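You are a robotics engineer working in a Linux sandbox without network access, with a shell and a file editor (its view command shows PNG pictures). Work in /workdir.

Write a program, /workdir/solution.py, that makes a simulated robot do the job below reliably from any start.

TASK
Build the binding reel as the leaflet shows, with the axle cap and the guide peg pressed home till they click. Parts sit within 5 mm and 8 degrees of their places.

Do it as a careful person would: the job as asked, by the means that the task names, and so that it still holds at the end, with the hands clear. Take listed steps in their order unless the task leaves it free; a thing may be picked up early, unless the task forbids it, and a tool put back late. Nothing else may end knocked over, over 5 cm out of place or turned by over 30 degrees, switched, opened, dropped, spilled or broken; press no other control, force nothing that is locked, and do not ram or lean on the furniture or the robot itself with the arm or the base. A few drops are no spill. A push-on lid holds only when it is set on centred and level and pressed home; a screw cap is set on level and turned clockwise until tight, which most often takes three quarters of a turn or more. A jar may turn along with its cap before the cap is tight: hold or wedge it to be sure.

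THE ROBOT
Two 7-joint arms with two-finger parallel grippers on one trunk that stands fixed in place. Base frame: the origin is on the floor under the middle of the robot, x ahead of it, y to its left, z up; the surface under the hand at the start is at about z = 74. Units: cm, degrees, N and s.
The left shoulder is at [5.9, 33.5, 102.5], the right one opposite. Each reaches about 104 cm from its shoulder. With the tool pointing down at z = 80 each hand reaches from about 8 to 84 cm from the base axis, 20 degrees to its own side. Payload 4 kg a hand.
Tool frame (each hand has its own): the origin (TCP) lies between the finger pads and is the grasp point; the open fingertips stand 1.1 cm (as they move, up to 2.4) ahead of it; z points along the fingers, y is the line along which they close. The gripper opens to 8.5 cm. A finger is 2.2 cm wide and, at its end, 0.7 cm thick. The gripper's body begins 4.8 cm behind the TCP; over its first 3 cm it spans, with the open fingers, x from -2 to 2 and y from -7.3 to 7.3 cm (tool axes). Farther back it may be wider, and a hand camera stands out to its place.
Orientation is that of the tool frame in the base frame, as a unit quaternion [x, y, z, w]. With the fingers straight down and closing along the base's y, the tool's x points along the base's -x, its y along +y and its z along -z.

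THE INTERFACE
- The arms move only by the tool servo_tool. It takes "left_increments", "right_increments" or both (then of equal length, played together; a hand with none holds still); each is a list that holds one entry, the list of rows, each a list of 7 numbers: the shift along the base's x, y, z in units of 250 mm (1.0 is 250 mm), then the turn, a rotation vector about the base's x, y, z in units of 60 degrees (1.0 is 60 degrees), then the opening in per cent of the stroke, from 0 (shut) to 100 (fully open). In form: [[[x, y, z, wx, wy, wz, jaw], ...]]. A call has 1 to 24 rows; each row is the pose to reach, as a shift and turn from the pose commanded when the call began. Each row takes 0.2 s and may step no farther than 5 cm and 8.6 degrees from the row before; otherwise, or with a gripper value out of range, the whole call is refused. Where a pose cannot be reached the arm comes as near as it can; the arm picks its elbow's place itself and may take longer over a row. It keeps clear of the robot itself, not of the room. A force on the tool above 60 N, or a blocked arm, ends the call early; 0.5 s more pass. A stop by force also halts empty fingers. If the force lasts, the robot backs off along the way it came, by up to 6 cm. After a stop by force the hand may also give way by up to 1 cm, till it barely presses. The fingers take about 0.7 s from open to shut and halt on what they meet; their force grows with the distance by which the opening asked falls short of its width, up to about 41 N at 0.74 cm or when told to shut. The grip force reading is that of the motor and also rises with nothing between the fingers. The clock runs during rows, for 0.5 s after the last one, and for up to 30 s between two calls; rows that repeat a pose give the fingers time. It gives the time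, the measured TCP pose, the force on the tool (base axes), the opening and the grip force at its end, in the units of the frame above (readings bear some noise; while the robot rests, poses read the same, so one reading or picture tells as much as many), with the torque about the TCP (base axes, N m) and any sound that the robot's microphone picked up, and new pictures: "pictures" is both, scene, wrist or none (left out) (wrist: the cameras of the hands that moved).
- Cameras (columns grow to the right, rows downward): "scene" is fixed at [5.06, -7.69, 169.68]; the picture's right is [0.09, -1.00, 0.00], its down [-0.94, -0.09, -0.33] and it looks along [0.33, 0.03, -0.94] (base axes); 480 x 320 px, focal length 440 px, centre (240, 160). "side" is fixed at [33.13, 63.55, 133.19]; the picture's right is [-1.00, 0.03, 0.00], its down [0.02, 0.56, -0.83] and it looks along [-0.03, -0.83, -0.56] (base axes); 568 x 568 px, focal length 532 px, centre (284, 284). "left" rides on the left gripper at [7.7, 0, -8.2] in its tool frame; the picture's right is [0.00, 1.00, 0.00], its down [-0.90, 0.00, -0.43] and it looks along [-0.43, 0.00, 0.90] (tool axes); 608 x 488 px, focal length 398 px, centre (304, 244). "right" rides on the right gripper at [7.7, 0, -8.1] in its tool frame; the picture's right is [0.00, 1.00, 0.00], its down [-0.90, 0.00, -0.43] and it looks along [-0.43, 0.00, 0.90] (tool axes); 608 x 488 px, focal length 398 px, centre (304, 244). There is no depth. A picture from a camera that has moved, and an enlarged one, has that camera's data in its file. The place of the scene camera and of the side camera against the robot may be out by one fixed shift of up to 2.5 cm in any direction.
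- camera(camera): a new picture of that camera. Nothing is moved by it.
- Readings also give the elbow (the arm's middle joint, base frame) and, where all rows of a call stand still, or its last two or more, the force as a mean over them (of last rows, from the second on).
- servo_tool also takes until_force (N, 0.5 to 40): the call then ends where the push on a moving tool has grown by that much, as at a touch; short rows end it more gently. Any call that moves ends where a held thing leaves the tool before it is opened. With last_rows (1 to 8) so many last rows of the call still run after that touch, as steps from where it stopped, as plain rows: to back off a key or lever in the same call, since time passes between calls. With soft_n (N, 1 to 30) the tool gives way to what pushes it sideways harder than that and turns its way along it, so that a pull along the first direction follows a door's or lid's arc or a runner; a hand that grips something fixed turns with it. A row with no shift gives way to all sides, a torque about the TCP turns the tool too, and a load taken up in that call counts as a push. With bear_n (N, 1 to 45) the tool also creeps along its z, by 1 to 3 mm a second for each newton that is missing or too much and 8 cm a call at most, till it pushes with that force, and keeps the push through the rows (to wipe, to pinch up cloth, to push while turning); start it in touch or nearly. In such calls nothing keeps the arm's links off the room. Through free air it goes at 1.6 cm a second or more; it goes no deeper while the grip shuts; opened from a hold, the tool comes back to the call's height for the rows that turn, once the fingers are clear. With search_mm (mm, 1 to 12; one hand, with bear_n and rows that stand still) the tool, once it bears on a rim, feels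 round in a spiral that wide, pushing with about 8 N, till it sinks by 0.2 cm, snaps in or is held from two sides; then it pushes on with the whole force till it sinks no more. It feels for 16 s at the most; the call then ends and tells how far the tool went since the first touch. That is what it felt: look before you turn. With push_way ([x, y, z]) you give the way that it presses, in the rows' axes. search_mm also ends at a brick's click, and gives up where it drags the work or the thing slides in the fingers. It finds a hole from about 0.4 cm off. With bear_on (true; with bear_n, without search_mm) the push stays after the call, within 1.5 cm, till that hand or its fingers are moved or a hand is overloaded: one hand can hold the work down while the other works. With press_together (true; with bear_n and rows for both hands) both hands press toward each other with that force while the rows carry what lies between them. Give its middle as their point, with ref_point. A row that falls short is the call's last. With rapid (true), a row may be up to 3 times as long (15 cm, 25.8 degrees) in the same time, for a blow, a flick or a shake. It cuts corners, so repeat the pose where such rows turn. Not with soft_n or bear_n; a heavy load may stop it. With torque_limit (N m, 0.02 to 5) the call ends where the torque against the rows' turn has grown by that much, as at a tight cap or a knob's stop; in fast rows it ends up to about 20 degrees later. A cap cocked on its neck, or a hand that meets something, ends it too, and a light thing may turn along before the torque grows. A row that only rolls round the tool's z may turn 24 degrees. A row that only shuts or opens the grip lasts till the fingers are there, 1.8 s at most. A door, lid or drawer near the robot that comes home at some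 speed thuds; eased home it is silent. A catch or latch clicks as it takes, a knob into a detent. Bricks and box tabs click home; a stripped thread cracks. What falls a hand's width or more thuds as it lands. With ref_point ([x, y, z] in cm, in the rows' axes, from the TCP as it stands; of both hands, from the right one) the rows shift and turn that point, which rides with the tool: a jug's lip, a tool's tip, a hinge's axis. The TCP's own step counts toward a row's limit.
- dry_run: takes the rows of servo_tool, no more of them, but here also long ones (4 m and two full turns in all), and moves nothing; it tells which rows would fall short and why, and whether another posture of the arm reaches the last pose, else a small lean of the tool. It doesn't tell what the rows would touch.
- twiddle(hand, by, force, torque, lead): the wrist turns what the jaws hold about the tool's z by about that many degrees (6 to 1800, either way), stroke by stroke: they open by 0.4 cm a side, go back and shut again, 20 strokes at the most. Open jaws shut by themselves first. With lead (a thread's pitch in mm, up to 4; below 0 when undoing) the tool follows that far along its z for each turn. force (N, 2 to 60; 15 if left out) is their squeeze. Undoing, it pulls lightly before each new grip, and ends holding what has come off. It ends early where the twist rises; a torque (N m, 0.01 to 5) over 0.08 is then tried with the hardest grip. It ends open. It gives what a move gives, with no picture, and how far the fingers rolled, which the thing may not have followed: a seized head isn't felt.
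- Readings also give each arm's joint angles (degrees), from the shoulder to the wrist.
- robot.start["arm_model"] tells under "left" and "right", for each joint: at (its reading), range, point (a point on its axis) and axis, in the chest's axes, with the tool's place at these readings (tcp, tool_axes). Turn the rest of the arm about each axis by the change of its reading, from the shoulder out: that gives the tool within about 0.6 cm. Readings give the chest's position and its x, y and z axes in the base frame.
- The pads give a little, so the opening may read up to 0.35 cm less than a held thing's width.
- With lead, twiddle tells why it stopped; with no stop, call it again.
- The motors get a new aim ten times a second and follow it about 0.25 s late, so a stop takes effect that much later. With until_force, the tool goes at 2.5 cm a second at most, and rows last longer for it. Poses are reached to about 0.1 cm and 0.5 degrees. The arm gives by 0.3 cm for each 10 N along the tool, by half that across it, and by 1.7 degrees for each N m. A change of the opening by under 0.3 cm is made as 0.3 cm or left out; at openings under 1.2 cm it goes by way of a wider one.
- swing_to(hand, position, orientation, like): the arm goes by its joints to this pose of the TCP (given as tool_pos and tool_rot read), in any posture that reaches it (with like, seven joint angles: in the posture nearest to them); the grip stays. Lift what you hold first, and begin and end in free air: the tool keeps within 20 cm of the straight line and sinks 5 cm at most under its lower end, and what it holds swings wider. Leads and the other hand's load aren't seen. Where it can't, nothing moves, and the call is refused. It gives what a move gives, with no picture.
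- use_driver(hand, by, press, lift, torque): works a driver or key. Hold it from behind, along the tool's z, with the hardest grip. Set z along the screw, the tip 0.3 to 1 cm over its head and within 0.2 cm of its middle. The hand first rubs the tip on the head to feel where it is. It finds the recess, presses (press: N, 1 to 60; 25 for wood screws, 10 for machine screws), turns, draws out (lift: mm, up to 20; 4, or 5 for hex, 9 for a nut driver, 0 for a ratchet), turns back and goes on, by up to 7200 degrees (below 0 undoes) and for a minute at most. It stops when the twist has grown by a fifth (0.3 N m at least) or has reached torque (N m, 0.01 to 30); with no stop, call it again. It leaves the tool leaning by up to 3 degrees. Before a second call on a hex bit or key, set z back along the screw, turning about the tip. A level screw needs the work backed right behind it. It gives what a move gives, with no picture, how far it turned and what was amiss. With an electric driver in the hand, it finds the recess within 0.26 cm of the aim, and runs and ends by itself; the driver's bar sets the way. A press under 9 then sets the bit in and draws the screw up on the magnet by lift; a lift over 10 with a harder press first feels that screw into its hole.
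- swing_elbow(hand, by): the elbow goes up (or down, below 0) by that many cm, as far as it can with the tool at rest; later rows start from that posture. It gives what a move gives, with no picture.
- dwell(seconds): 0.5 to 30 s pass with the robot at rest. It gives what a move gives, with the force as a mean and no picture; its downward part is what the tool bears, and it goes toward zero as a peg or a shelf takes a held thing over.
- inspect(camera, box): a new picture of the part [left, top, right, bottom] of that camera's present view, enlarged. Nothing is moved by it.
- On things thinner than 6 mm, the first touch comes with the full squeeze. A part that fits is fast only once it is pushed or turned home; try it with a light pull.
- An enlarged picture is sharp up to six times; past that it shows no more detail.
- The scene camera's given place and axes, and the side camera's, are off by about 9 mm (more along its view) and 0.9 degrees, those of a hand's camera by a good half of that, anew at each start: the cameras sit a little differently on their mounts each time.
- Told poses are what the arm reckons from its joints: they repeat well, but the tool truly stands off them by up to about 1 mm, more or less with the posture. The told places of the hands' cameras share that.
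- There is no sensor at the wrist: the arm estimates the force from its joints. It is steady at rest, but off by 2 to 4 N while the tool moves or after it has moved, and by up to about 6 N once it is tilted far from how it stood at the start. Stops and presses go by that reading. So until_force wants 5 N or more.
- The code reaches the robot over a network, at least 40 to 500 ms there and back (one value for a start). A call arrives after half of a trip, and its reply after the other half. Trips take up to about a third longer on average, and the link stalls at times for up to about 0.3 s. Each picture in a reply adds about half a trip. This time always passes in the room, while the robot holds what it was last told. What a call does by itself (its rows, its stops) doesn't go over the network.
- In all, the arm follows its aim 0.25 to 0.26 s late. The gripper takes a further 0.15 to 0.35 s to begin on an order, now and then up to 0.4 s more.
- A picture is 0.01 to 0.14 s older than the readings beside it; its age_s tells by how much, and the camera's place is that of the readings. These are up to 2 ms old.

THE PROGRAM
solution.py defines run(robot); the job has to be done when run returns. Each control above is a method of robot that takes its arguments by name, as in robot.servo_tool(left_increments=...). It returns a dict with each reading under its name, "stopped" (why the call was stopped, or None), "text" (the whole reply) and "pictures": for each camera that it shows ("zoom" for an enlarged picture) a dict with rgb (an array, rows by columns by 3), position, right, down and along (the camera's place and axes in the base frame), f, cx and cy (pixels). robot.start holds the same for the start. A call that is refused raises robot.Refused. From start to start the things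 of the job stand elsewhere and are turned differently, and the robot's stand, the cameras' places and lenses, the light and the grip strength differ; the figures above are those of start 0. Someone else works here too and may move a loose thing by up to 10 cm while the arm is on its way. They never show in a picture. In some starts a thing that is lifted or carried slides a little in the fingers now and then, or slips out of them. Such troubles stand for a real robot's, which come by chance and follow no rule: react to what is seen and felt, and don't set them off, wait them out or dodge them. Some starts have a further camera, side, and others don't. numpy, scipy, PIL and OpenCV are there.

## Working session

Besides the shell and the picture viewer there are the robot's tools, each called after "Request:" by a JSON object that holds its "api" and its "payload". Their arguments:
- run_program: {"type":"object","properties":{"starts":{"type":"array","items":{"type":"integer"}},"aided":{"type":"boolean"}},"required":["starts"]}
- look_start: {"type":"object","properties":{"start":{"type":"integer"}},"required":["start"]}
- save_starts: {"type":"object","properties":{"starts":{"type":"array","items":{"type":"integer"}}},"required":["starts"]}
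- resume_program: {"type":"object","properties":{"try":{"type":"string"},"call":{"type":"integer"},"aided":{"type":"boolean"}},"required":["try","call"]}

Start 0 reads:
t: 0.0
left_tool_pos: [43.34, 15.44, 106.89]
left_tool_rot: [0.0, 1.0, 0.0, 0.0]
left_wrist_force: [0.0, 0.0, 0.0]
left_ft_torque: [0.0, 0.0, 0.0]
left_opening: 8.5
left_grasp_force: 0.1
left_joint angles: [-15.0, 24.0, -60.3, 84.4, 20.9, 83.5, 134.5]
left_elbow: [21.78, 38.11, 141.11]
right_tool_pos: [42.86, -16.61, 109.16]
right_tool_rot: [0.0, 1.0, 0.0, 0.0]
right_wrist_force: [0.0, 0.0, 0.0]
right_ft_torque: [0.0, 0.0, 0.0]
right_opening: 8.5
right_grasp_force: 0.0
right_joint angles: [-9.0, 17.5, -45.4, 82.7, 12.4, 84.9, 143.8]
right_elbow: [18.0, -35.59, 142.71]
chest position: [0.01, 0.01, 102.47]
chest axes: [[1.0, 0.0, 0.0], [0.0, 1.0, 0.0], [0.0, 0.0, 1.0]]
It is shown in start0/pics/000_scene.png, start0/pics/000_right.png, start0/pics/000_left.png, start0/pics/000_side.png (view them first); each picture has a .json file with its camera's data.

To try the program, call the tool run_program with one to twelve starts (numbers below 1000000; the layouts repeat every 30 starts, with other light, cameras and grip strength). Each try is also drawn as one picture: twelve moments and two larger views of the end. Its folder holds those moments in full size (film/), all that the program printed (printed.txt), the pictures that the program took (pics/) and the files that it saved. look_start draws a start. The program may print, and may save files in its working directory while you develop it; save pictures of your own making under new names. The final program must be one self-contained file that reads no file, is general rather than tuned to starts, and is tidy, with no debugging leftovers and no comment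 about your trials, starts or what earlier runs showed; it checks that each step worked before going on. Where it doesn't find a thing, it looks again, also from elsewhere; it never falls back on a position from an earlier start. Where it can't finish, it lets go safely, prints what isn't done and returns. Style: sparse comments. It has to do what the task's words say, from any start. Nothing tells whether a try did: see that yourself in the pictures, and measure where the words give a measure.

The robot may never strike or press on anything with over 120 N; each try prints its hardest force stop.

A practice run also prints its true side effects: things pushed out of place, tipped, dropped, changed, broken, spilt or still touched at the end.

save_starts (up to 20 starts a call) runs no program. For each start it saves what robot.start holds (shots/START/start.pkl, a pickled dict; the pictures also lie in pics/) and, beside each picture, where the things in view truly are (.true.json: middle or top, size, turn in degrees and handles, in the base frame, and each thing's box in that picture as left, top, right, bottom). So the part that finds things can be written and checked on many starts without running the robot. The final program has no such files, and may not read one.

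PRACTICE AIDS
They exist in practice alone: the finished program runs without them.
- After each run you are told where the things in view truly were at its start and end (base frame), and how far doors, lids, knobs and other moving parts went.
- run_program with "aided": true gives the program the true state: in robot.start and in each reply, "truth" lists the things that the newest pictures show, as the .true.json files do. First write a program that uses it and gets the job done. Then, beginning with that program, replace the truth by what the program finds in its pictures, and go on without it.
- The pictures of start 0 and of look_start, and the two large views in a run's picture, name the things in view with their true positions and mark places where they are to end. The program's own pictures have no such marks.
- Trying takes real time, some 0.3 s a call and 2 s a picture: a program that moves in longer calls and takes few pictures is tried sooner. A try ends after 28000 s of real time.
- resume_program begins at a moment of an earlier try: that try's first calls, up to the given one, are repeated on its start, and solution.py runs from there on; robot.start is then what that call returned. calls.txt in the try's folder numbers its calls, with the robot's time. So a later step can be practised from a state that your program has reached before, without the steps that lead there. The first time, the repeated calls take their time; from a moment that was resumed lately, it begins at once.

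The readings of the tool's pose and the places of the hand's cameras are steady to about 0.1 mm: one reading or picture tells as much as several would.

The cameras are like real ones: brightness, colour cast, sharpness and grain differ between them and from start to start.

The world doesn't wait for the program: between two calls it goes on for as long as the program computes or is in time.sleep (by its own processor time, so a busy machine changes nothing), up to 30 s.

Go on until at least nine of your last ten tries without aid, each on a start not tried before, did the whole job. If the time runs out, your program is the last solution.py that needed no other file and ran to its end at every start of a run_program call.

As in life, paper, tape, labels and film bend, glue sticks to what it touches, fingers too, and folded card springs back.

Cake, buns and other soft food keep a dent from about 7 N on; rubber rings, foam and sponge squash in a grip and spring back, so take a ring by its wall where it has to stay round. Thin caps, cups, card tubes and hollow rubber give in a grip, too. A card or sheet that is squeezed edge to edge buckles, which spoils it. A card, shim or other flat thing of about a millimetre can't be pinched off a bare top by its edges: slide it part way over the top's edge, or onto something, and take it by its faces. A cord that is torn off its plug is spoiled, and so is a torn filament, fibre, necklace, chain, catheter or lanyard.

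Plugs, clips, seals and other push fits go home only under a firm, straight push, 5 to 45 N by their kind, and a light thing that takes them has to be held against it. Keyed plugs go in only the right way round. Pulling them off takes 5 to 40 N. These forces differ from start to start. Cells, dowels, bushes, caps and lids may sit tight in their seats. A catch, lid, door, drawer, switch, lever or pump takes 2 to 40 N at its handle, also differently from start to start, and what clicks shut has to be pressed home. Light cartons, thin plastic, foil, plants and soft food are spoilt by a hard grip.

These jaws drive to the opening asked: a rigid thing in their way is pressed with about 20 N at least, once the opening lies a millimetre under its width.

```bash
cd /workdir; ls -laR . | head -50; for f in start0/pics/*.json; do echo $f; cat $f; echo; done; nproc; free -g; python3 -V; pip list 2>/dev/null
```

```text
.:
total 16
drwxr-xr-x  4 agent agent 4096 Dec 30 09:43 .
drwxr-xr-x 22 root  root  4096 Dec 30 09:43 ..
drwxr-xr-x  2 agent agent 4096 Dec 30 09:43 pics
drwxr-xr-x  3 agent agent 4096 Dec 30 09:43 start0

./pics:
total 8
drwxr-xr-x 2 agent agent 4096 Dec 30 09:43 .
drwxr-xr-x 4 agent agent 4096 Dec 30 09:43 ..

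./start0:
total 12
drwxr-xr-x 3 agent agent 4096 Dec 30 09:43 .
drwxr-xr-x 4 agent agent 4096 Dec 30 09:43 ..
drwxr-xr-x 2 agent agent 4096 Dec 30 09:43 pics

./start0/pics:
total 1640
drwxr-xr-x 2 agent agent   4096 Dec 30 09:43 .
drwxr-xr-x 3 agent agent   4096 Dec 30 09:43 ..
-rw-r--r-- 1 agent agent    189 Jan  1  1970 000_left.json
-rw-r--r-- 1 agent agent 421538 Jan  1  1970 000_left.png
-rw-r--r-- 1 agent agent    194 Jan  1  1970 000_right.json
-rw-r--r-- 1 agent agent 468801 Jan  1  1970 000_right.png
-rw-r--r-- 1 agent agent    195 Jan  1  1970 000_scene.json
-rw-r--r-- 1 agent agent 266605 Jan  1  1970 000_scene.png
-rw-r--r-- 1 agent agent    195 Jan  1  1970 000_side.json
-rw-r--r-- 1 agent agent 488457 Jan  1  1970 000_side.png
start0/pics/000_left.json
{"position": [35.71, 15.43, 115.04], "right": [0.0, 1.0, 0.001], "down": [0.9022, -0.0004, 0.4314], "along": [0.4314, 0.0009, -0.9022], "f": 398.0, "cx": 304.0, "cy": 244.0, "age_s": 0.032}
start0/pics/000_right.json
{"position": [35.18, -16.63, 117.25], "right": [0.0011, 1.0, 0.0009], "down": [0.9022, -0.0013, 0.4312], "along": [0.4312, 0.0003, -0.9022], "f": 398.0, "cx": 304.0, "cy": 244.0, "age_s": 0.039}
start0/pics/000_scene.json
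{"position": [5.06, -7.69, 169.68], "right": [0.0914, -0.9958, 0.0], "down": [-0.9396, -0.0862, -0.3312], "along": [0.3298, 0.0303, -0.9436], "f": 439.6, "cx": 240.0, "cy": 160.0, "age_s": 0.039}
start0/pics/000_side.json
{"position": [33.13, 63.55, 133.19], "right": [-0.9994, 0.0343, 0.0], "down": [0.0194, 0.563, -0.8262], "along": [-0.0284, -0.8257, -0.5634], "f": 531.9, "cx": 284.0, "cy": 284.0, "age_s": 0.028}
2
               total        used        free      shared  buff/cache   available
Mem:               3           0           3           0           0           3
Swap:              0           0           0
Python 3.13.15
```

View /workdir/start0/pics/000_scene.png

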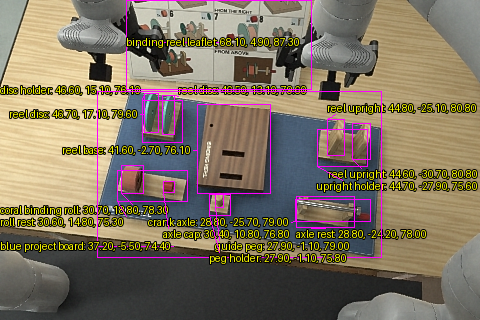

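View /workdir/start0/pics/000_right.png

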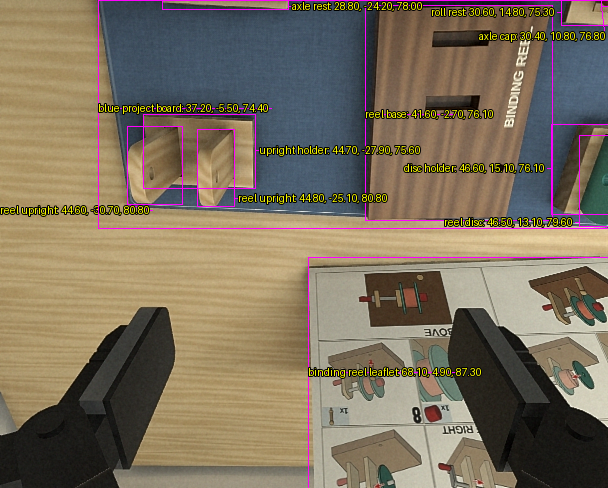

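View /workdir/start0/pics/000_left.png

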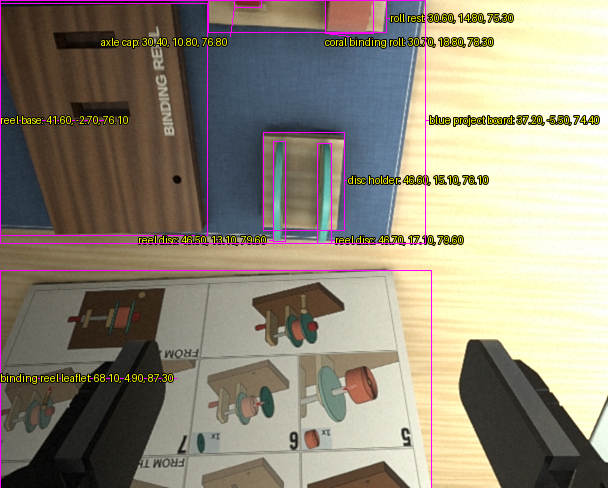

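View /workdir/start0/pics/000_side.png

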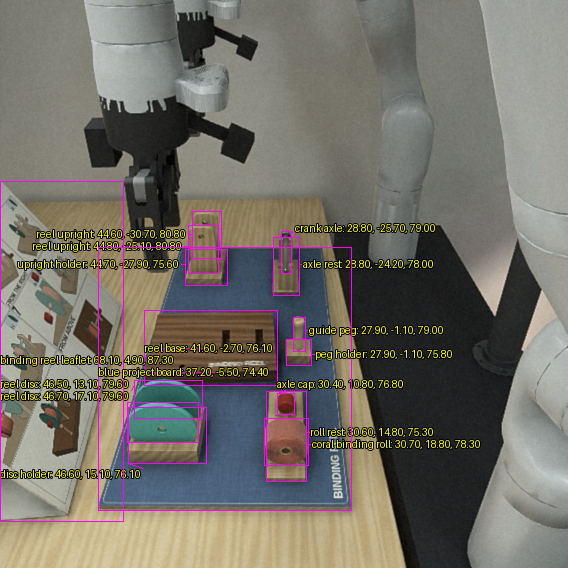

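Request:
{"api": "save_starts", "payload": {"starts": [0,1,2,3,4,5,6,7,8,9,10,11,12,13,14,15,16,17,18,19]}}

```text
shots/0: start.pkl, pics/000_scene.true.json, pics/000_right.true.json, pics/000_left.true.json, pics/000_side.true.json
shots/1: start.pkl, pics/000_scene.true.json, pics/000_right.true.json, pics/000_left.true.json, pics/000_side.true.json
shots/2: start.pkl, pics/000_scene.true.json, pics/000_right.true.json, pics/000_left.true.json, pics/000_side.true.json
shots/3: start.pkl, pics/000_scene.true.json, pics/000_right.true.json, pics/000_left.true.json, pics/000_side.true.json
shots/4: start.pkl, pics/000_scene.true.json, pics/000_right.true.json, pics/000_left.true.json, pics/000_side.true.json
shots/5: start.pkl, pics/000_scene.true.json, pics/000_right.true.json, pics/000_left.true.json, pics/000_side.true.json
shots/6: start.pkl, pics/000_scene.true.json, pics/000_right.true.json, pics/000_left.true.json, pics/000_side.true.json
shots/7: start.pkl, pics/000_scene.true.json, pics/000_right.true.json, pics/000_left.true.json, pics/000_side.true.json
shots/8: start.pkl, pics/000_scene.true.json, pics/000_right.true.json, pics/000_left.true.json, pics/000_side.true.json
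shots/9: start.pkl, pics/000_scene.true.json, pics/000_right.true.json, pics/000_left.true.json, pics/000_side.true.json
shots/10: start.pkl, pics/000_scene.true.json, pics/000_right.true.json, pics/000_left.true.json, pics/000_side.true.json
shots/11: start.pkl, pics/000_scene.true.json, pics/000_right.true.json, pics/000_left.true.json, pics/000_side.true.json
shots/12: start.pkl, pics/000_scene.true.json, pics/000_right.true.json, pics/000_left.true.json, pics/000_side.true.json
shots/13: start.pkl, pics/000_scene.true.json, pics/000_right.true.json, pics/000_left.true.json, pics/000_side.true.json
shots/14: start.pkl, pics/000_scene.true.json, pics/000_right.true.json, pics/000_left.true.json, pics/000_side.true.json
shots/15: start.pkl, pics/000_scene.true.json, pics/000_right.true.json, pics/000_left.true.json, pics/000_side.true.json
shots/16: start.pkl, pics/000_scene.true.json, pics/000_right.true.json, pics/000_left.true.json, pics/000_side.true.json
shots/17: start.pkl, pics/000_scene.true.json, pics/000_right.true.json, pics/000_left.true.json, pics/000_side.true.json
shots/18: start.pkl, pics/000_scene.true.json, pics/000_right.true.json, pics/000_left.true.json, pics/000_side.true.json
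shots/19: start.pkl, pics/000_scene.true.json, pics/000_right.true.json, pics/000_left.true.json, pics/000_side.true.json
```

Request:
{"api": "save_starts", "payload": {"starts": [20,21,22,23,24,25,26,27,28,29]}}

```text
shots/20: start.pkl, pics/000_scene.true.json, pics/000_right.true.json, pics/000_left.true.json, pics/000_side.true.json
shots/21: start.pkl, pics/000_scene.true.json, pics/000_right.true.json, pics/000_left.true.json, pics/000_side.true.json
shots/22: start.pkl, pics/000_scene.true.json, pics/000_right.true.json, pics/000_left.true.json, pics/000_side.true.json
shots/23: start.pkl, pics/000_scene.true.json, pics/000_right.true.json, pics/000_left.true.json, pics/000_side.true.json
shots/24: start.pkl, pics/000_scene.true.json, pics/000_right.true.json, pics/000_left.true.json, pics/000_side.true.json
shots/25: start.pkl, pics/000_scene.true.json, pics/000_right.true.json, pics/000_left.true.json, pics/000_side.true.json
shots/26: start.pkl, pics/000_scene.true.json, pics/000_right.true.json, pics/000_left.true.json, pics/000_side.true.json
shots/27: start.pkl, pics/000_scene.true.json, pics/000_right.true.json, pics/000_left.true.json, pics/000_side.true.json
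shots/28: start.pkl, pics/000_scene.true.json, pics/000_right.true.json, pics/000_left.true.json, pics/000_side.true.json
shots/29: start.pkl, pics/000_scene.true.json, pics/000_right.true.json, pics/000_left.true.json, pics/000_side.true.json
```

```bash
cd /workdir; ls -R shots/0; cat shots/0/pics/000_scene.true.json; echo; python3 -c "
import pickle
d=pickle.load(open('shots/0/start.pkl','rb'))
for k,v in d.items():
    if k=='pictures':
        for c,p in v.items(): print(c,{a:(b.shape if hasattr(b,'shape') and len(b.shape)>1 else b) for a,b in p.items()})
    else: print(k,v)
"; python3 -c "
import numpy, scipy, cv2, PIL; print(numpy.__version__, scipy.__version__, cv2.__version__, PIL.__version__)"; python3 -c "import matplotlib"
```

```text
shots/0:
pics
start.pkl

shots/0/pics:
000_left.json
000_left.png
000_left.true.json
000_right.json
000_right.png
000_right.true.json
000_scene.json
000_scene.png
000_scene.true.json
000_side.json
000_side.png
000_side.true.json
{"time_s": 0.0, "things": [{"name": "reel base", "centre": [41.6, -2.7, 76.1], "size": [20.0, 15.0, 2.6], "yaw": -179.0, "tilt": 0, "foot_top_z": [74.8, 77.4], "box": [197, 104, 270, 193]}, {"name": "reel upright", "centre": [44.8, -25.1, 80.8], "size": [1.2, 5.0, 11.2], "yaw": -93.0, "tilt": 0, "foot_top_z": [75.2, 86.4], "box": [327, 119, 344, 155]}, {"name": "reel upright", "centre": [44.6, -30.7, 80.8], "size": [1.2, 5.0, 11.2], "yaw": -93.0, "tilt": 0, "foot_top_z": [75.2, 86.4], "box": [352, 123, 370, 159]}, {"name": "crank axle", "centre": [28.8, -25.7, 79.0], "size": [5.9, 2.1, 16.8], "yaw": -90.0, "tilt": 90, "foot_top_z": [76.1, 82.0], "box": [295, 199, 370, 221]}, {"name": "reel disc", "centre": [46.7, 17.1, 79.6], "size": [8.9, 8.9, 0.6], "yaw": 7.0, "tilt": 90, "foot_top_z": [75.2, 84.1],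 "box": [144, 93, 158, 132]}, {"name": "reel disc", "centre": [46.5, 13.1, 79.6], "size": [8.9, 8.9, 0.6], "yaw": 7.0, "tilt": 90, "foot_top_z": [75.2, 84.1], "box": [162, 95, 174, 134]}, {"name": "coral binding roll", "centre": [30.7, 18.8, 78.3], "size": [5.5, 5.5, 3.2], "yaw": 65.0, "tilt": 90, "foot_top_z": [75.6, 81.1], "box": [121, 165, 143, 193]}, {"name": "axle cap", "centre": [30.4, 10.8, 76.8], "size": [2.3, 2.3, 2.0], "yaw": 166.0, "tilt": 90, "foot_top_z": [75.6, 77.9], "box": [163, 181, 174, 192]}, {"name": "guide peg", "centre": [27.9, -1.1, 79.0], "size": [1.8, 1.8, 7.2], "yaw": -93.0, "tilt": 0, "foot_top_z": [75.4, 82.6], "box": [215, 193, 223, 207]}, {"name": "disc holder", "centre": [46.6, 15.1, 76.1], "size": [7.5, 9.0, 2.6], "yaw": -93.0, "tilt": 0, "foot_top_z": [74.8, 77.4], "box": [142, 100, 182, 142]}, {"name": "roll rest", "centre": [30.6, 14.8, 75.3], "size": [15.0, 5.0, 1.1], "yaw": -93.0, "tilt": 0, "foot_top_z": [74.8, 75.8], "box": [117, 170, 187, 201]}, {"name": "upright holder", "centre": [44.7, -27.9, 75.6], "size": [11.0, 7.0, 1.6], "yaw": -93.0, "tilt": 0, "foot_top_z": [74.8, 76.4], "box": [317, 129, 367, 166]}, {"name": "binding reel leaflet", "centre": [68.1, 4.9, 87.3], "size": [42.0, 19.3, 26.5], "yaw": -87.0, "tilt": 0, "foot_top_z": [74.0, 100.5], "box": [126, 0, 311, 89]}, {"name": "axle rest", "centre": [28.8, -24.2, 78.0], "size": [11.5, 5.0, 6.4], "yaw": -93.0, "tilt": 0, "foot_top_z": [74.8, 81.2], "box": [296, 196, 354, 227]}, {"name": "blue project board", "centre": [37.2, -5.5, 74.4], "size": [62.0, 31.0, 0.8], "yaw": -93.0, "tilt": 0, "foot_top_z": [74.0, 74.8], "box": [97, 91, 381, 257]}, {"name": "peg holder", "centre": [27.9, -1.1, 75.8], "size": [4.0, 4.0, 2.0], "yaw": -93.0, "tilt": 0, "foot_top_z": [74.8, 76.8], "box":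 [209, 194, 230, 215]}]}
stopped None
text t: 0.0
left_tool_pos: [43.34, 15.44, 106.89]
left_tool_rot: [0.0, 1.0, 0.0, 0.0]
left_wrist_force: [0.0, 0.0, 0.0]
left_ft_torque: [0.0, 0.0, 0.0]
left_opening: 8.5
left_grasp_force: 0.1
left_joint angles: [-15.0, 24.0, -60.3, 84.4, 20.9, 83.5, 134.5]
left_elbow: [21.78, 38.11, 141.11]
right_tool_pos: [42.86, -16.61, 109.16]
right_tool_rot: [0.0, 1.0, 0.0, 0.0]
right_wrist_force: [0.0, 0.0, 0.0]
right_ft_torque: [0.0, 0.0, 0.0]
right_opening: 8.5
right_grasp_force: 0.0
right_joint angles: [-9.0, 17.5, -45.4, 82.7, 12.4, 84.9, 143.8]
right_elbow: [18.0, -35.59, 142.71]
chest position: [0.01, 0.01, 102.47]
chest axes: [[1.0, 0.0, 0.0], [0.0, 1.0, 0.0], [0.0, 0.0, 1.0]]
t 0.0
left_tool_pos [43.34, 15.44, 106.89]
left_tool_rot [0.0, 1.0, 0.0, 0.0]
left_wrist_force [0.0, 0.0, 0.0]
left_ft_torque [0.0, 0.0, 0.0]
left_opening 8.5
left_grasp_force 0.1
left_joint angles [-15.0, 24.0, -60.3, 84.4, 20.9, 83.5, 134.5]
left_elbow [21.78, 38.11, 141.11]
right_tool_pos [42.86, -16.61, 109.16]
right_tool_rot [0.0, 1.0, 0.0, 0.0]
right_wrist_force [0.0, 0.0, 0.0]
right_ft_torque [0.0, 0.0, 0.0]
right_opening 8.5
right_grasp_force 0.0
right_joint angles [-9.0, 17.5, -45.4, 82.7, 12.4, 84.9, 143.8]
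right_elbow [18.0, -35.59, 142.71]
chest position [0.01, 0.01, 102.47]
chest axes [[1.0, 0.0, 0.0], [0.0, 1.0, 0.0], [0.0, 0.0, 1.0]]
scene {'position': array([  5.06,  -7.69, 169.68]), 'right': array([ 0.0914, -0.9958,  0.    ]), 'down': array([-0.9396, -0.0862, -0.3312]), 'along': array([ 0.3298,  0.0303, -0.9436]), 'f': 439.6, 'cx': 240.0, 'cy': 160.0, 'age_s': 0.039, 'rgb': (320, 480, 3)}
right {'position': array([ 35.18, -16.63, 117.25]), 'right': array([1.1e-03, 1.0e+00, 9.0e-04]), 'down': array([ 0.9022, -0.0013,  0.4312]), 'along': array([ 4.312e-01,  3.000e-04, -9.022e-01]), 'f': 398.0, 'cx': 304.0, 'cy': 244.0, 'age_s': 0.039, 'rgb': (488, 608, 3)}
left {'position': array([ 35.71,  15.43, 115.04]), 'right': array([0.   , 1.   , 0.001]), 'down': array([ 9.022e-01, -4.000e-04,  4.314e-01]), 'along': array([ 4.314e-01,  9.000e-04, -9.022e-01]), 'f': 398.0, 'cx': 304.0, 'cy': 244.0, 'age_s': 0.032, 'rgb': (488, 608, 3)}
side {'position': array([ 33.13,  63.55, 133.19]), 'right': array([-0.9994,  0.0343,  0.    ]), 'down': array([ 0.0194,  0.563 , -0.8262]), 'along': array([-0.0284, -0.8257, -0.5634]), 'f': 531.9, 'cx': 284.0, 'cy': 284.0, 'age_s': 0.028, 'rgb': (568, 568, 3)}
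arm_model {'left': {'at': [-15.01, 24.01, -60.28, 84.43, 20.85, 83.55, 134.54], 'range': [[-175.0, 175.0], [-126.0, 126.0], [-175.0, 175.0], [2.0, 145.0], [-175.0, 175.0], [-117.0, 117.0], [-175.0, 175.0]], 'point': [[6.0, 33.0, -12.84], [5.86, 33.52, 0.0], [13.96, 36.35, 19.22], [21.82, 38.13, 38.66], [35.96, 22.94, 36.55], [43.33, 15.43, 35.36], [43.33, 15.42, 18.62]], 'axis': [[0.0, 0.0, -1.0], [-0.2591, 0.9659, 0.0], [0.393, 0.1054, 0.9135], [0.6378, 0.6844, -0.3533], [0.6975, -0.7078, -0.1121], [0.7123, 0.7019, 0.0004], [0.0005, 0.0001, -1.0]], 'slides': [False, False, False, False, False, False, False], 'tcp': [43.33, 15.43, 4.41], 'tool_axes': [[-1.0, -0.0007, -0.0005], [-0.0007, 1.0, 0.0001], [0.0005, 0.0001, -1.0]]}, 'right': {'at': [-9.0, 17.5, -45.42, 82.68, 12.41, 84.93, 143.82], 'range': [[-175.0, 175.0], [-126.0, 126.0], [-175.0, 175.0], [2.0, 145.0], [-175.0, 175.0], [-117.0, 117.0], [-175.0, 175.0]], 'point': [[6.0, -33.0, -12.84], [5.92, -33.53, 0.0], [12.07, -35.15, 20.06], [17.96, -35.63, 40.26], [34.36, -22.87, 38.57], [42.87, -16.62, 37.64], [42.86, -16.6, 20.89]], 'axis': [[0.0, 0.0, 1.0], [0.1564, 0.9877, 0.0], [-0.297, 0.047, -0.9537], [-0.5611, 0.7995, 0.2142], [-0.8041, -0.5879, 0.0879], [-0.5902, 0.8073, 0.0], [-0.0003, -0.0003, 1.0]], 'slides': [False, False, False, False, False, False, False], 'tcp': [42.87, -16.6, 6.69], 'tool_axes': [[-1.0, 0.0001, -0.0003], [0.0001, 1.0, 0.0003], [0.0003, 0.0003, -1.0]]}}
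2.3.5 1.16.1 4.12.0 12.3.0Traceback (most recent call last):
  File "<string>", line 1, in <module>
    import matplotlib
ModuleNotFoundError: No module named 'matplotlib'
```

```bash
cd /workdir; python3 -c "
import json,pickle
for s in range(30):
    t=json.load(open(f'shots/{s}/pics/000_scene.true.json'))['things']
    d=pickle.load(open(f'shots/{s}/start.pkl','rb'))
    print('--',s,list(d['pictures']),d['left_tool_pos'],d['right_tool_pos'],d['chest position'], d['pictures']['scene']['position'], d['pictures']['scene']['f'],d['pictures']['left']['f'])
    if s<6:
      for x in t: print('   ',x['name'],x['centre'],x['size'],x['yaw'],x['tilt'],x['foot_top_z'])
"
python3 -c "
from PIL import Image
W=Image.new('RGB',(480*4,320*4))
for s in range(16):
    W.paste(Image.open(f'/workdir/shots/{s}/pics/000_scene.png'),((s%4)*480,(s//4)*320))
W.save('/tmp/m.png')"
```

```text
-- 0 ['scene', 'right', 'left', 'side'] [43.34, 15.44, 106.89] [42.86, -16.61, 109.16] [0.01, 0.01, 102.47] [  5.06  -7.69 169.68] 439.6 398.0
    reel base [41.6, -2.7, 76.1] [20.0, 15.0, 2.6] -179.0 0 [74.8, 77.4]
    reel upright [44.8, -25.1, 80.8] [1.2, 5.0, 11.2] -93.0 0 [75.2, 86.4]
    reel upright [44.6, -30.7, 80.8] [1.2, 5.0, 11.2] -93.0 0 [75.2, 86.4]
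    crank axle [28.8, -25.7, 79.0] [5.9, 2.1, 16.8] -90.0 90 [76.1, 82.0]
    reel disc [46.7, 17.1, 79.6] [8.9, 8.9, 0.6] 7.0 90 [75.2, 84.1]
    reel disc [46.5, 13.1, 79.6] [8.9, 8.9, 0.6] 7.0 90 [75.2, 84.1]
    coral binding roll [30.7, 18.8, 78.3] [5.5, 5.5, 3.2] 65.0 90 [75.6, 81.1]
    axle cap [30.4, 10.8, 76.8] [2.3, 2.3, 2.0] 166.0 90 [75.6, 77.9]
    guide peg [27.9, -1.1, 79.0] [1.8, 1.8, 7.2] -93.0 0 [75.4, 82.6]
    disc holder [46.6, 15.1, 76.1] [7.5, 9.0, 2.6] -93.0 0 [74.8, 77.4]
    roll rest [30.6, 14.8, 75.3] [15.0, 5.0, 1.1] -93.0 0 [74.8, 75.8]
    upright holder [44.7, -27.9, 75.6] [11.0, 7.0, 1.6] -93.0 0 [74.8, 76.4]
    binding reel leaflet [68.1, 4.9, 87.3] [42.0, 19.3, 26.5] -87.0 0 [74.0, 100.5]
    axle rest [28.8, -24.2, 78.0] [11.5, 5.0, 6.4] -93.0 0 [74.8, 81.2]
    blue project board [37.2, -5.5, 74.4] [62.0, 31.0, 0.8] -93.0 0 [74.0, 74.8]
    peg holder [27.9, -1.1, 75.8] [4.0, 4.0, 2.0] -93.0 0 [74.8, 76.8]
-- 1 ['scene', 'right', 'left', 'side'] [45.66, 42.95, 107.4] [45.47, -7.04, 109.66] [-0.0, 0.01, 102.48] [  7.5   14.42 171.13] 439.6 398.0
    reel base [50.4, 9.6, 76.1] [20.0, 15.0, 2.6] -91.0 0 [74.8, 77.4]
    reel upright [53.7, -8.6, 80.8] [1.2, 5.0, 11.2] -91.0 0 [75.2, 86.4]
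    reel upright [53.6, -14.2, 80.8] [1.2, 5.0, 11.2] -91.0 0 [75.2, 86.4]
    crank axle [37.6, -9.8, 79.0] [5.9, 2.1, 16.8] -89.0 90 [76.1, 82.0]
    reel disc [54.1, 33.6, 79.6] [8.9, 8.9, 0.6] 2.0 90 [75.2, 84.1]
    reel disc [54.1, 29.6, 79.6] [8.9, 8.9, 0.6] 2.0 90 [75.2, 84.1]
    coral binding roll [38.2, 34.7, 78.3] [5.5, 5.5, 3.2] 63.0 90 [75.6, 81.1]
    axle cap [38.1, 26.7, 76.8] [2.3, 2.3, 2.0] 168.0 90 [75.6, 77.9]
    guide peg [35.9, 14.8, 79.0] [1.8, 1.8, 7.2] -91.0 0 [75.4, 82.6]
    axle rest [37.7, -8.3, 78.0] [11.5, 5.0, 6.4] -91.0 0 [74.8, 81.2]
    disc holder [54.1, 31.6, 76.1] [7.5, 9.0, 2.6] -91.0 0 [74.8, 77.4]
    roll rest [38.1, 30.7, 75.3] [15.0, 5.0, 1.1] -91.0 0 [74.8, 75.8]
    upright holder [53.6, -11.4, 75.6] [11.0, 7.0, 1.6] -91.0 0 [74.8, 76.4]
    blue project board [45.4, 10.7, 74.4] [62.0, 31.0, 0.8] -91.0 0 [74.0, 74.8]
    peg holder [35.9, 14.8, 75.8] [4.0, 4.0, 2.0] -91.0 0 [74.8, 76.8]
    binding reel leaflet [77.6, -3.0, 87.3] [42.0, 19.3, 26.5] -91.0 0 [74.0, 100.5]
-- 2 ['scene', 'right', 'left', 'side'] [44.76, 30.94, 103.35] [43.93, -13.61, 107.58] [0.02, 0.01, 102.48] [ 34.36  17.   171.27] 311.8 398.0
    reel base [51.1, 0.7, 76.1] [20.0, 15.0, 2.6] -89.0 0 [74.8, 77.4]
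    reel upright [54.9, -17.5, 80.8] [1.2, 5.0, 11.2] -89.0 0 [75.2, 86.4]
    reel upright [54.9, -23.1, 80.8] [1.2, 5.0, 11.2] -89.0 0 [75.2, 86.4]
    crank axle [38.9, -19.0, 79.0] [5.9, 2.1, 16.8] -88.0 90 [76.1, 82.0]
    reel disc [54.3, 24.7, 79.6] [8.9, 8.9, 0.6] 3.0 90 [75.2, 84.1]
    reel disc [54.3, 20.7, 79.6] [8.9, 8.9, 0.6] 3.0 90 [75.2, 84.1]
    coral binding roll [38.3, 25.5, 78.3] [5.5, 5.5, 3.2] 65.0 90 [75.6, 81.1]
    axle cap [38.4, 17.5, 76.8] [2.3, 2.3, 2.0] 170.0 90 [75.6, 77.9]
    guide peg [36.5, 5.5, 79.0] [1.8, 1.8, 7.2] -89.0 0 [75.4, 82.6]
    disc holder [54.3, 22.7, 76.1] [7.5, 9.0, 2.6] -89.0 0 [74.8, 77.4]
    roll rest [38.3, 21.5, 75.3] [15.0, 5.0, 1.1] -89.0 0 [74.8, 75.8]
    axle rest [38.9, -17.5, 78.0] [11.5, 5.0, 6.4] -89.0 0 [74.8, 81.2]
    upright holder [54.9, -20.3, 75.6] [11.0, 7.0, 1.6] -89.0 0 [74.8, 76.4]
    blue project board [46.1, 1.6, 74.4] [62.0, 31.0, 0.8] -89.0 0 [74.0, 74.8]
    peg holder [36.5, 5.5, 75.8] [4.0, 4.0, 2.0] -89.0 0 [74.8, 76.8]
-- 3 ['scene', 'right', 'left', 'side'] [47.42, 26.59, 99.85] [49.27, -22.89, 99.65] [0.01, 0.0, 102.49] [ 17.04  12.18 171.44] 365.0 398.0
    reel base [47.4, -2.8, 76.1] [20.0, 15.0, 2.6] -92.0 0 [74.8, 77.4]
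    reel upright [50.2, -21.2, 80.8] [1.2, 5.0, 11.2] -92.0 0 [75.2, 86.4]
    reel upright [50.0, -26.8, 80.8] [1.2, 5.0, 11.2] -92.0 0 [75.2, 86.4]
    crank axle [34.2, -21.9, 79.0] [5.9, 2.1, 16.8] -91.0 90 [76.1, 82.0]
    reel disc [51.8, 21.0, 79.6] [8.9, 8.9, 0.6] 0.0 90 [75.2, 84.1]
    reel disc [51.6, 17.0, 79.6] [8.9, 8.9, 0.6] 0.0 90 [75.2, 84.1]
    coral binding roll [35.8, 22.6, 78.3] [5.5, 5.5, 3.2] 62.0 90 [75.6, 81.1]
    axle cap [35.5, 14.6, 76.8] [2.3, 2.3, 2.0] 167.0 90 [75.6, 77.9]
    guide peg [33.1, 2.7, 79.0] [1.8, 1.8, 7.2] -92.0 0 [75.4, 82.6]
    upright holder [50.1, -24.0, 75.6] [11.0, 7.0, 1.6] -92.0 0 [74.8, 76.4]
    disc holder [51.7, 19.0, 76.1] [7.5, 9.0, 2.6] -92.0 0 [74.8, 77.4]
    axle rest [34.2, -20.4, 78.0] [11.5, 5.0, 6.4] -92.0 0 [74.8, 81.2]
    roll rest [35.7, 18.6, 75.3] [15.0, 5.0, 1.1] -92.0 0 [74.8, 75.8]
    binding reel leaflet [71.6, 10.5, 87.3] [42.0, 19.3, 26.5] -90.0 0 [74.0, 100.5]
    blue project board [42.4, -1.6, 74.4] [62.0, 31.0, 0.8] -92.0 0 [74.0, 74.8]
    peg holder [33.1, 2.7, 75.8] [4.0, 4.0, 2.0] -92.0 0 [74.8, 76.8]
-- 4 ['scene', 'right', 'left', 'side'] [48.97, 23.59, 102.59] [51.23, -18.22, 100.07] [-0.0, -0.01, 102.48] [ 22.08 -12.72 169.76] 366.4 398.0
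    reel base [52.1, -0.7, 76.1] [20.0, 15.0, 2.6] -92.0 0 [74.8, 77.4]
    reel upright [55.0, -19.0, 80.8] [1.2, 5.0, 11.2] -92.0 0 [75.2, 86.4]
    reel upright [54.8, -24.6, 80.8] [1.2, 5.0, 11.2] -92.0 0 [75.2, 86.4]
    crank axle [39.0, -19.8, 79.0] [5.9, 2.1, 16.8] -91.0 90 [76.1, 82.0]
    reel disc [56.4, 23.2, 79.6] [8.9, 8.9, 0.6] 1.0 90 [75.2, 84.1]
    reel disc [56.3, 19.2, 79.6] [8.9, 8.9, 0.6] 0.0 90 [75.2, 84.1]
    coral binding roll [40.4, 24.7, 78.3] [5.5, 5.5, 3.2] 62.0 90 [75.6, 81.1]
    axle cap [40.2, 16.7, 76.8] [2.3, 2.3, 2.0] 167.0 90 [75.6, 77.9]
    guide peg [37.8, 4.8, 79.0] [1.8, 1.8, 7.2] -92.0 0 [75.4, 82.6]
    upright holder [54.9, -21.8, 75.6] [11.0, 7.0, 1.6] -92.0 0 [74.8, 76.4]
    axle rest [39.0, -18.3, 78.0] [11.5, 5.0, 6.4] -92.0 0 [74.8, 81.2]
    disc holder [56.3, 21.2, 76.1] [7.5, 9.0, 2.6] -92.0 0 [74.8, 77.4]
    roll rest [40.3, 20.7, 75.3] [15.0, 5.0, 1.1] -92.0 0 [74.8, 75.8]
    blue project board [47.1, 0.5, 74.4] [62.0, 31.0, 0.8] -92.0 0 [74.0, 74.8]
    peg holder [37.8, 4.8, 75.8] [4.0, 4.0, 2.0] -92.0 0 [74.8, 76.8]
    binding reel leaflet [77.9, 10.7, 87.3] [42.0, 19.3, 26.5] -85.0 0 [74.0, 100.5]
-- 5 ['scene', 'right', 'left', 'side'] [48.07, 25.39, 102.44] [50.21, -20.71, 99.79] [-0.0, 0.01, 102.45] [ 26.07  20.87 165.12] 289.7 398.0
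    reel base [57.0, -2.8, 76.1] [20.0, 15.0, 2.6] -92.0 0 [74.8, 77.4]
    reel upright [60.0, -21.1, 80.8] [1.2, 5.0, 11.2] -92.0 0 [75.2, 86.4]
    reel upright [59.8, -26.7, 80.8] [1.2, 5.0, 11.2] -92.0 0 [75.2, 86.4]
    crank axle [44.0, -22.0, 79.0] [5.9, 2.1, 16.8] -90.0 90 [76.1, 82.0]
    reel disc [61.3, 21.0, 79.6] [8.9, 8.9, 0.6] 1.0 90 [75.2, 84.1]
    reel disc [61.2, 17.0, 79.6] [8.9, 8.9, 0.6] 1.0 90 [75.2, 84.1]
    coral binding roll [45.3, 22.5, 78.3] [5.5, 5.5, 3.2] 62.0 90 [75.6, 81.1]
    axle cap [45.1, 14.5, 76.8] [2.3, 2.3, 2.0] 167.0 90 [75.6, 77.9]
    guide peg [42.7, 2.6, 79.0] [1.8, 1.8, 7.2] -92.0 0 [75.4, 82.6]
    axle rest [44.0, -20.5, 78.0] [11.5, 5.0, 6.4] -92.0 0 [74.8, 81.2]
    upright holder [59.9, -23.9, 75.6] [11.0, 7.0, 1.6] -92.0 0 [74.8, 76.4]
    roll rest [45.2, 18.5, 75.3] [15.0, 5.0, 1.1] -92.0 0 [74.8, 75.8]
    disc holder [61.2, 19.0, 76.1] [7.5, 9.0, 2.6] -92.0 0 [74.8, 77.4]
    blue project board [52.1, -1.7, 74.4] [62.0, 31.0, 0.8] -92.0 0 [74.0, 74.8]
    peg holder [42.7, 2.6, 75.8] [4.0, 4.0, 2.0] -92.0 0 [74.8, 76.8]
    binding reel leaflet [82.0, -3.9, 87.3] [42.0, 19.3, 26.5] -89.0 0 [74.0, 100.5]
-- 6 ['scene', 'right', 'left', 'side'] [45.36, 7.45, 103.24] [46.32, -28.5, 102.77] [-0.01, -0.01, 102.48] [ 36.82 -13.23 173.79] 386.9 398.0
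-- 7 ['scene', 'right', 'left', 'side'] [42.36, 17.88, 107.22] [47.63, -26.13, 103.76] [-0.01, 0.01, 102.49] [ 26.29   1.31 169.27] 336.0 398.0
-- 8 ['scene', 'right', 'left', 'side'] [49.51, 22.42, 100.98] [49.16, -23.09, 103.23] [0.01, -0.02, 102.47] [  8.29  12.03 203.12] 439.6 398.0
-- 9 ['scene', 'right', 'left', 'side'] [48.47, 39.73, 102.62] [44.25, -12.28, 103.76] [-0.0, 0.0, 102.48] [ 34.19   1.17 172.28] 439.6 398.0
-- 10 ['scene', 'right', 'left', 'side'] [46.62, 41.94, 108.41] [37.69, 0.05, 109.3] [-0.01, -0.01, 102.48] [ 50.43  20.84 173.39] 439.6 398.0
-- 11 ['scene', 'right', 'left', 'side'] [47.2, 27.06, 105.17] [44.65, -10.88, 104.85] [-0.01, -0.01, 102.5] [ 20.     3.39 172.89] 439.6 398.0
-- 12 ['scene', 'right', 'left', 'side'] [49.22, 23.02, 101.58] [44.2, -12.49, 108.38] [-0.0, -0.01, 102.49] [ 29.44  -7.05 168.83] 424.6 398.0
-- 13 ['scene', 'right', 'left', 'side'] [48.39, 24.69, 105.19] [50.27, -20.6, 101.51] [-0.02, 0.0, 102.49] [ 21.05  -4.89 173.43] 399.1 398.0
-- 14 ['scene', 'right', 'left', 'side'] [47.06, 27.03, 104.64] [44.5, -11.5, 109.81] [-0.0, 0.01, 102.47] [ 73.41   0.59 169.1 ] 382.9 398.0
-- 15 ['scene', 'right', 'left', 'side'] [46.72, 27.72, 109.81] [50.6, -19.77, 104.79] [-0.01, 0.01, 102.5] [ 11.48  -7.47 172.45] 424.7 398.0
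-- 16 ['scene', 'right', 'left', 'side'] [43.53, 14.9, 105.66] [46.63, -27.79, 102.63] [0.0, -0.0, 102.48] [ 11.39  -9.87 169.75] 439.6 398.0
-- 17 ['scene', 'right', 'left', 'side'] [48.63, 35.9, 105.85] [53.48, -9.56, 101.76] [-0.01, -0.01, 102.49] [ 10.22   2.41 169.19] 439.6 398.0
-- 18 ['scene', 'right', 'left', 'side'] [51.63, 35.59, 103.36] [45.12, -8.93, 103.12] [-0.01, 0.01, 102.47] [ 54.91  20.   207.5 ] 439.6 398.0
-- 19 ['scene', 'right', 'left', 'side'] [53.18, 53.14, 99.67] [37.56, 0.19, 100.49] [-0.0, -0.0, 102.47] [ 63.88   7.12 169.38] 371.6 398.0
-- 20 ['scene', 'right', 'left', 'side'] [41.31, 20.12, 107.57] [44.7, -10.84, 103.5] [-0.0, -0.0, 102.49] [ 69.5   14.53 168.8 ] 439.6 398.0
-- 21 ['scene', 'right', 'left', 'side'] [47.26, 26.89, 100.88] [44.1, -13.1, 105.37] [0.02, -0.01, 102.49] [ 19.26   7.15 165.54] 436.4 398.0
-- 22 ['scene', 'right', 'left', 'side'] [51.75, 16.77, 102.1] [47.98, -25.48, 101.05] [-0.0, 0.01, 102.5] [ 32.9   -3.53 168.67] 315.0 398.0
-- 23 ['scene', 'right', 'left', 'side'] [51.8, 30.68, 99.86] [50.97, -18.65, 101.53] [-0.02, -0.01, 102.49] [  9.08  -2.03 164.55] 369.6 398.0
-- 24 ['scene', 'right', 'left', 'side'] [48.56, 24.37, 104.52] [51.33, -17.76, 100.44] [0.02, -0.0, 102.49] [ 20.63  13.72 171.61] 302.2 398.0
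-- 25 ['scene', 'right', 'left', 'side'] [49.06, 23.39, 103.48] [44.57, -11.2, 104.76] [0.01, -0.01, 102.49] [ 34.02  11.7  171.54] 270.3 398.0
-- 26 ['scene', 'right', 'left', 'side'] [43.23, 15.65, 108.75] [50.87, -19.1, 105.09] [0.01, -0.01, 102.48] [ 72.8    3.45 171.35] 439.6 398.0
-- 27 ['scene', 'right', 'left', 'side'] [44.8, 10.2, 103.13] [44.55, -31.15, 108.61] [-0.0, -0.02, 102.48] [ 18.69  -9.6  170.04] 388.9 398.0
-- 28 ['scene', 'right', 'left', 'side'] [44.72, 10.84, 103.33] [41.11, -20.6, 110.05] [-0.02, -0.01, 102.49] [ 61.19  -8.44 176.53] 432.8 398.0
-- 29 ['scene', 'right', 'left', 'side'] [42.52, 17.54, 109.93] [42.88, -16.63, 105.65] [0.0, -0.01, 102.49] [  9.54 -13.42 168.87] 439.6 398.0
```

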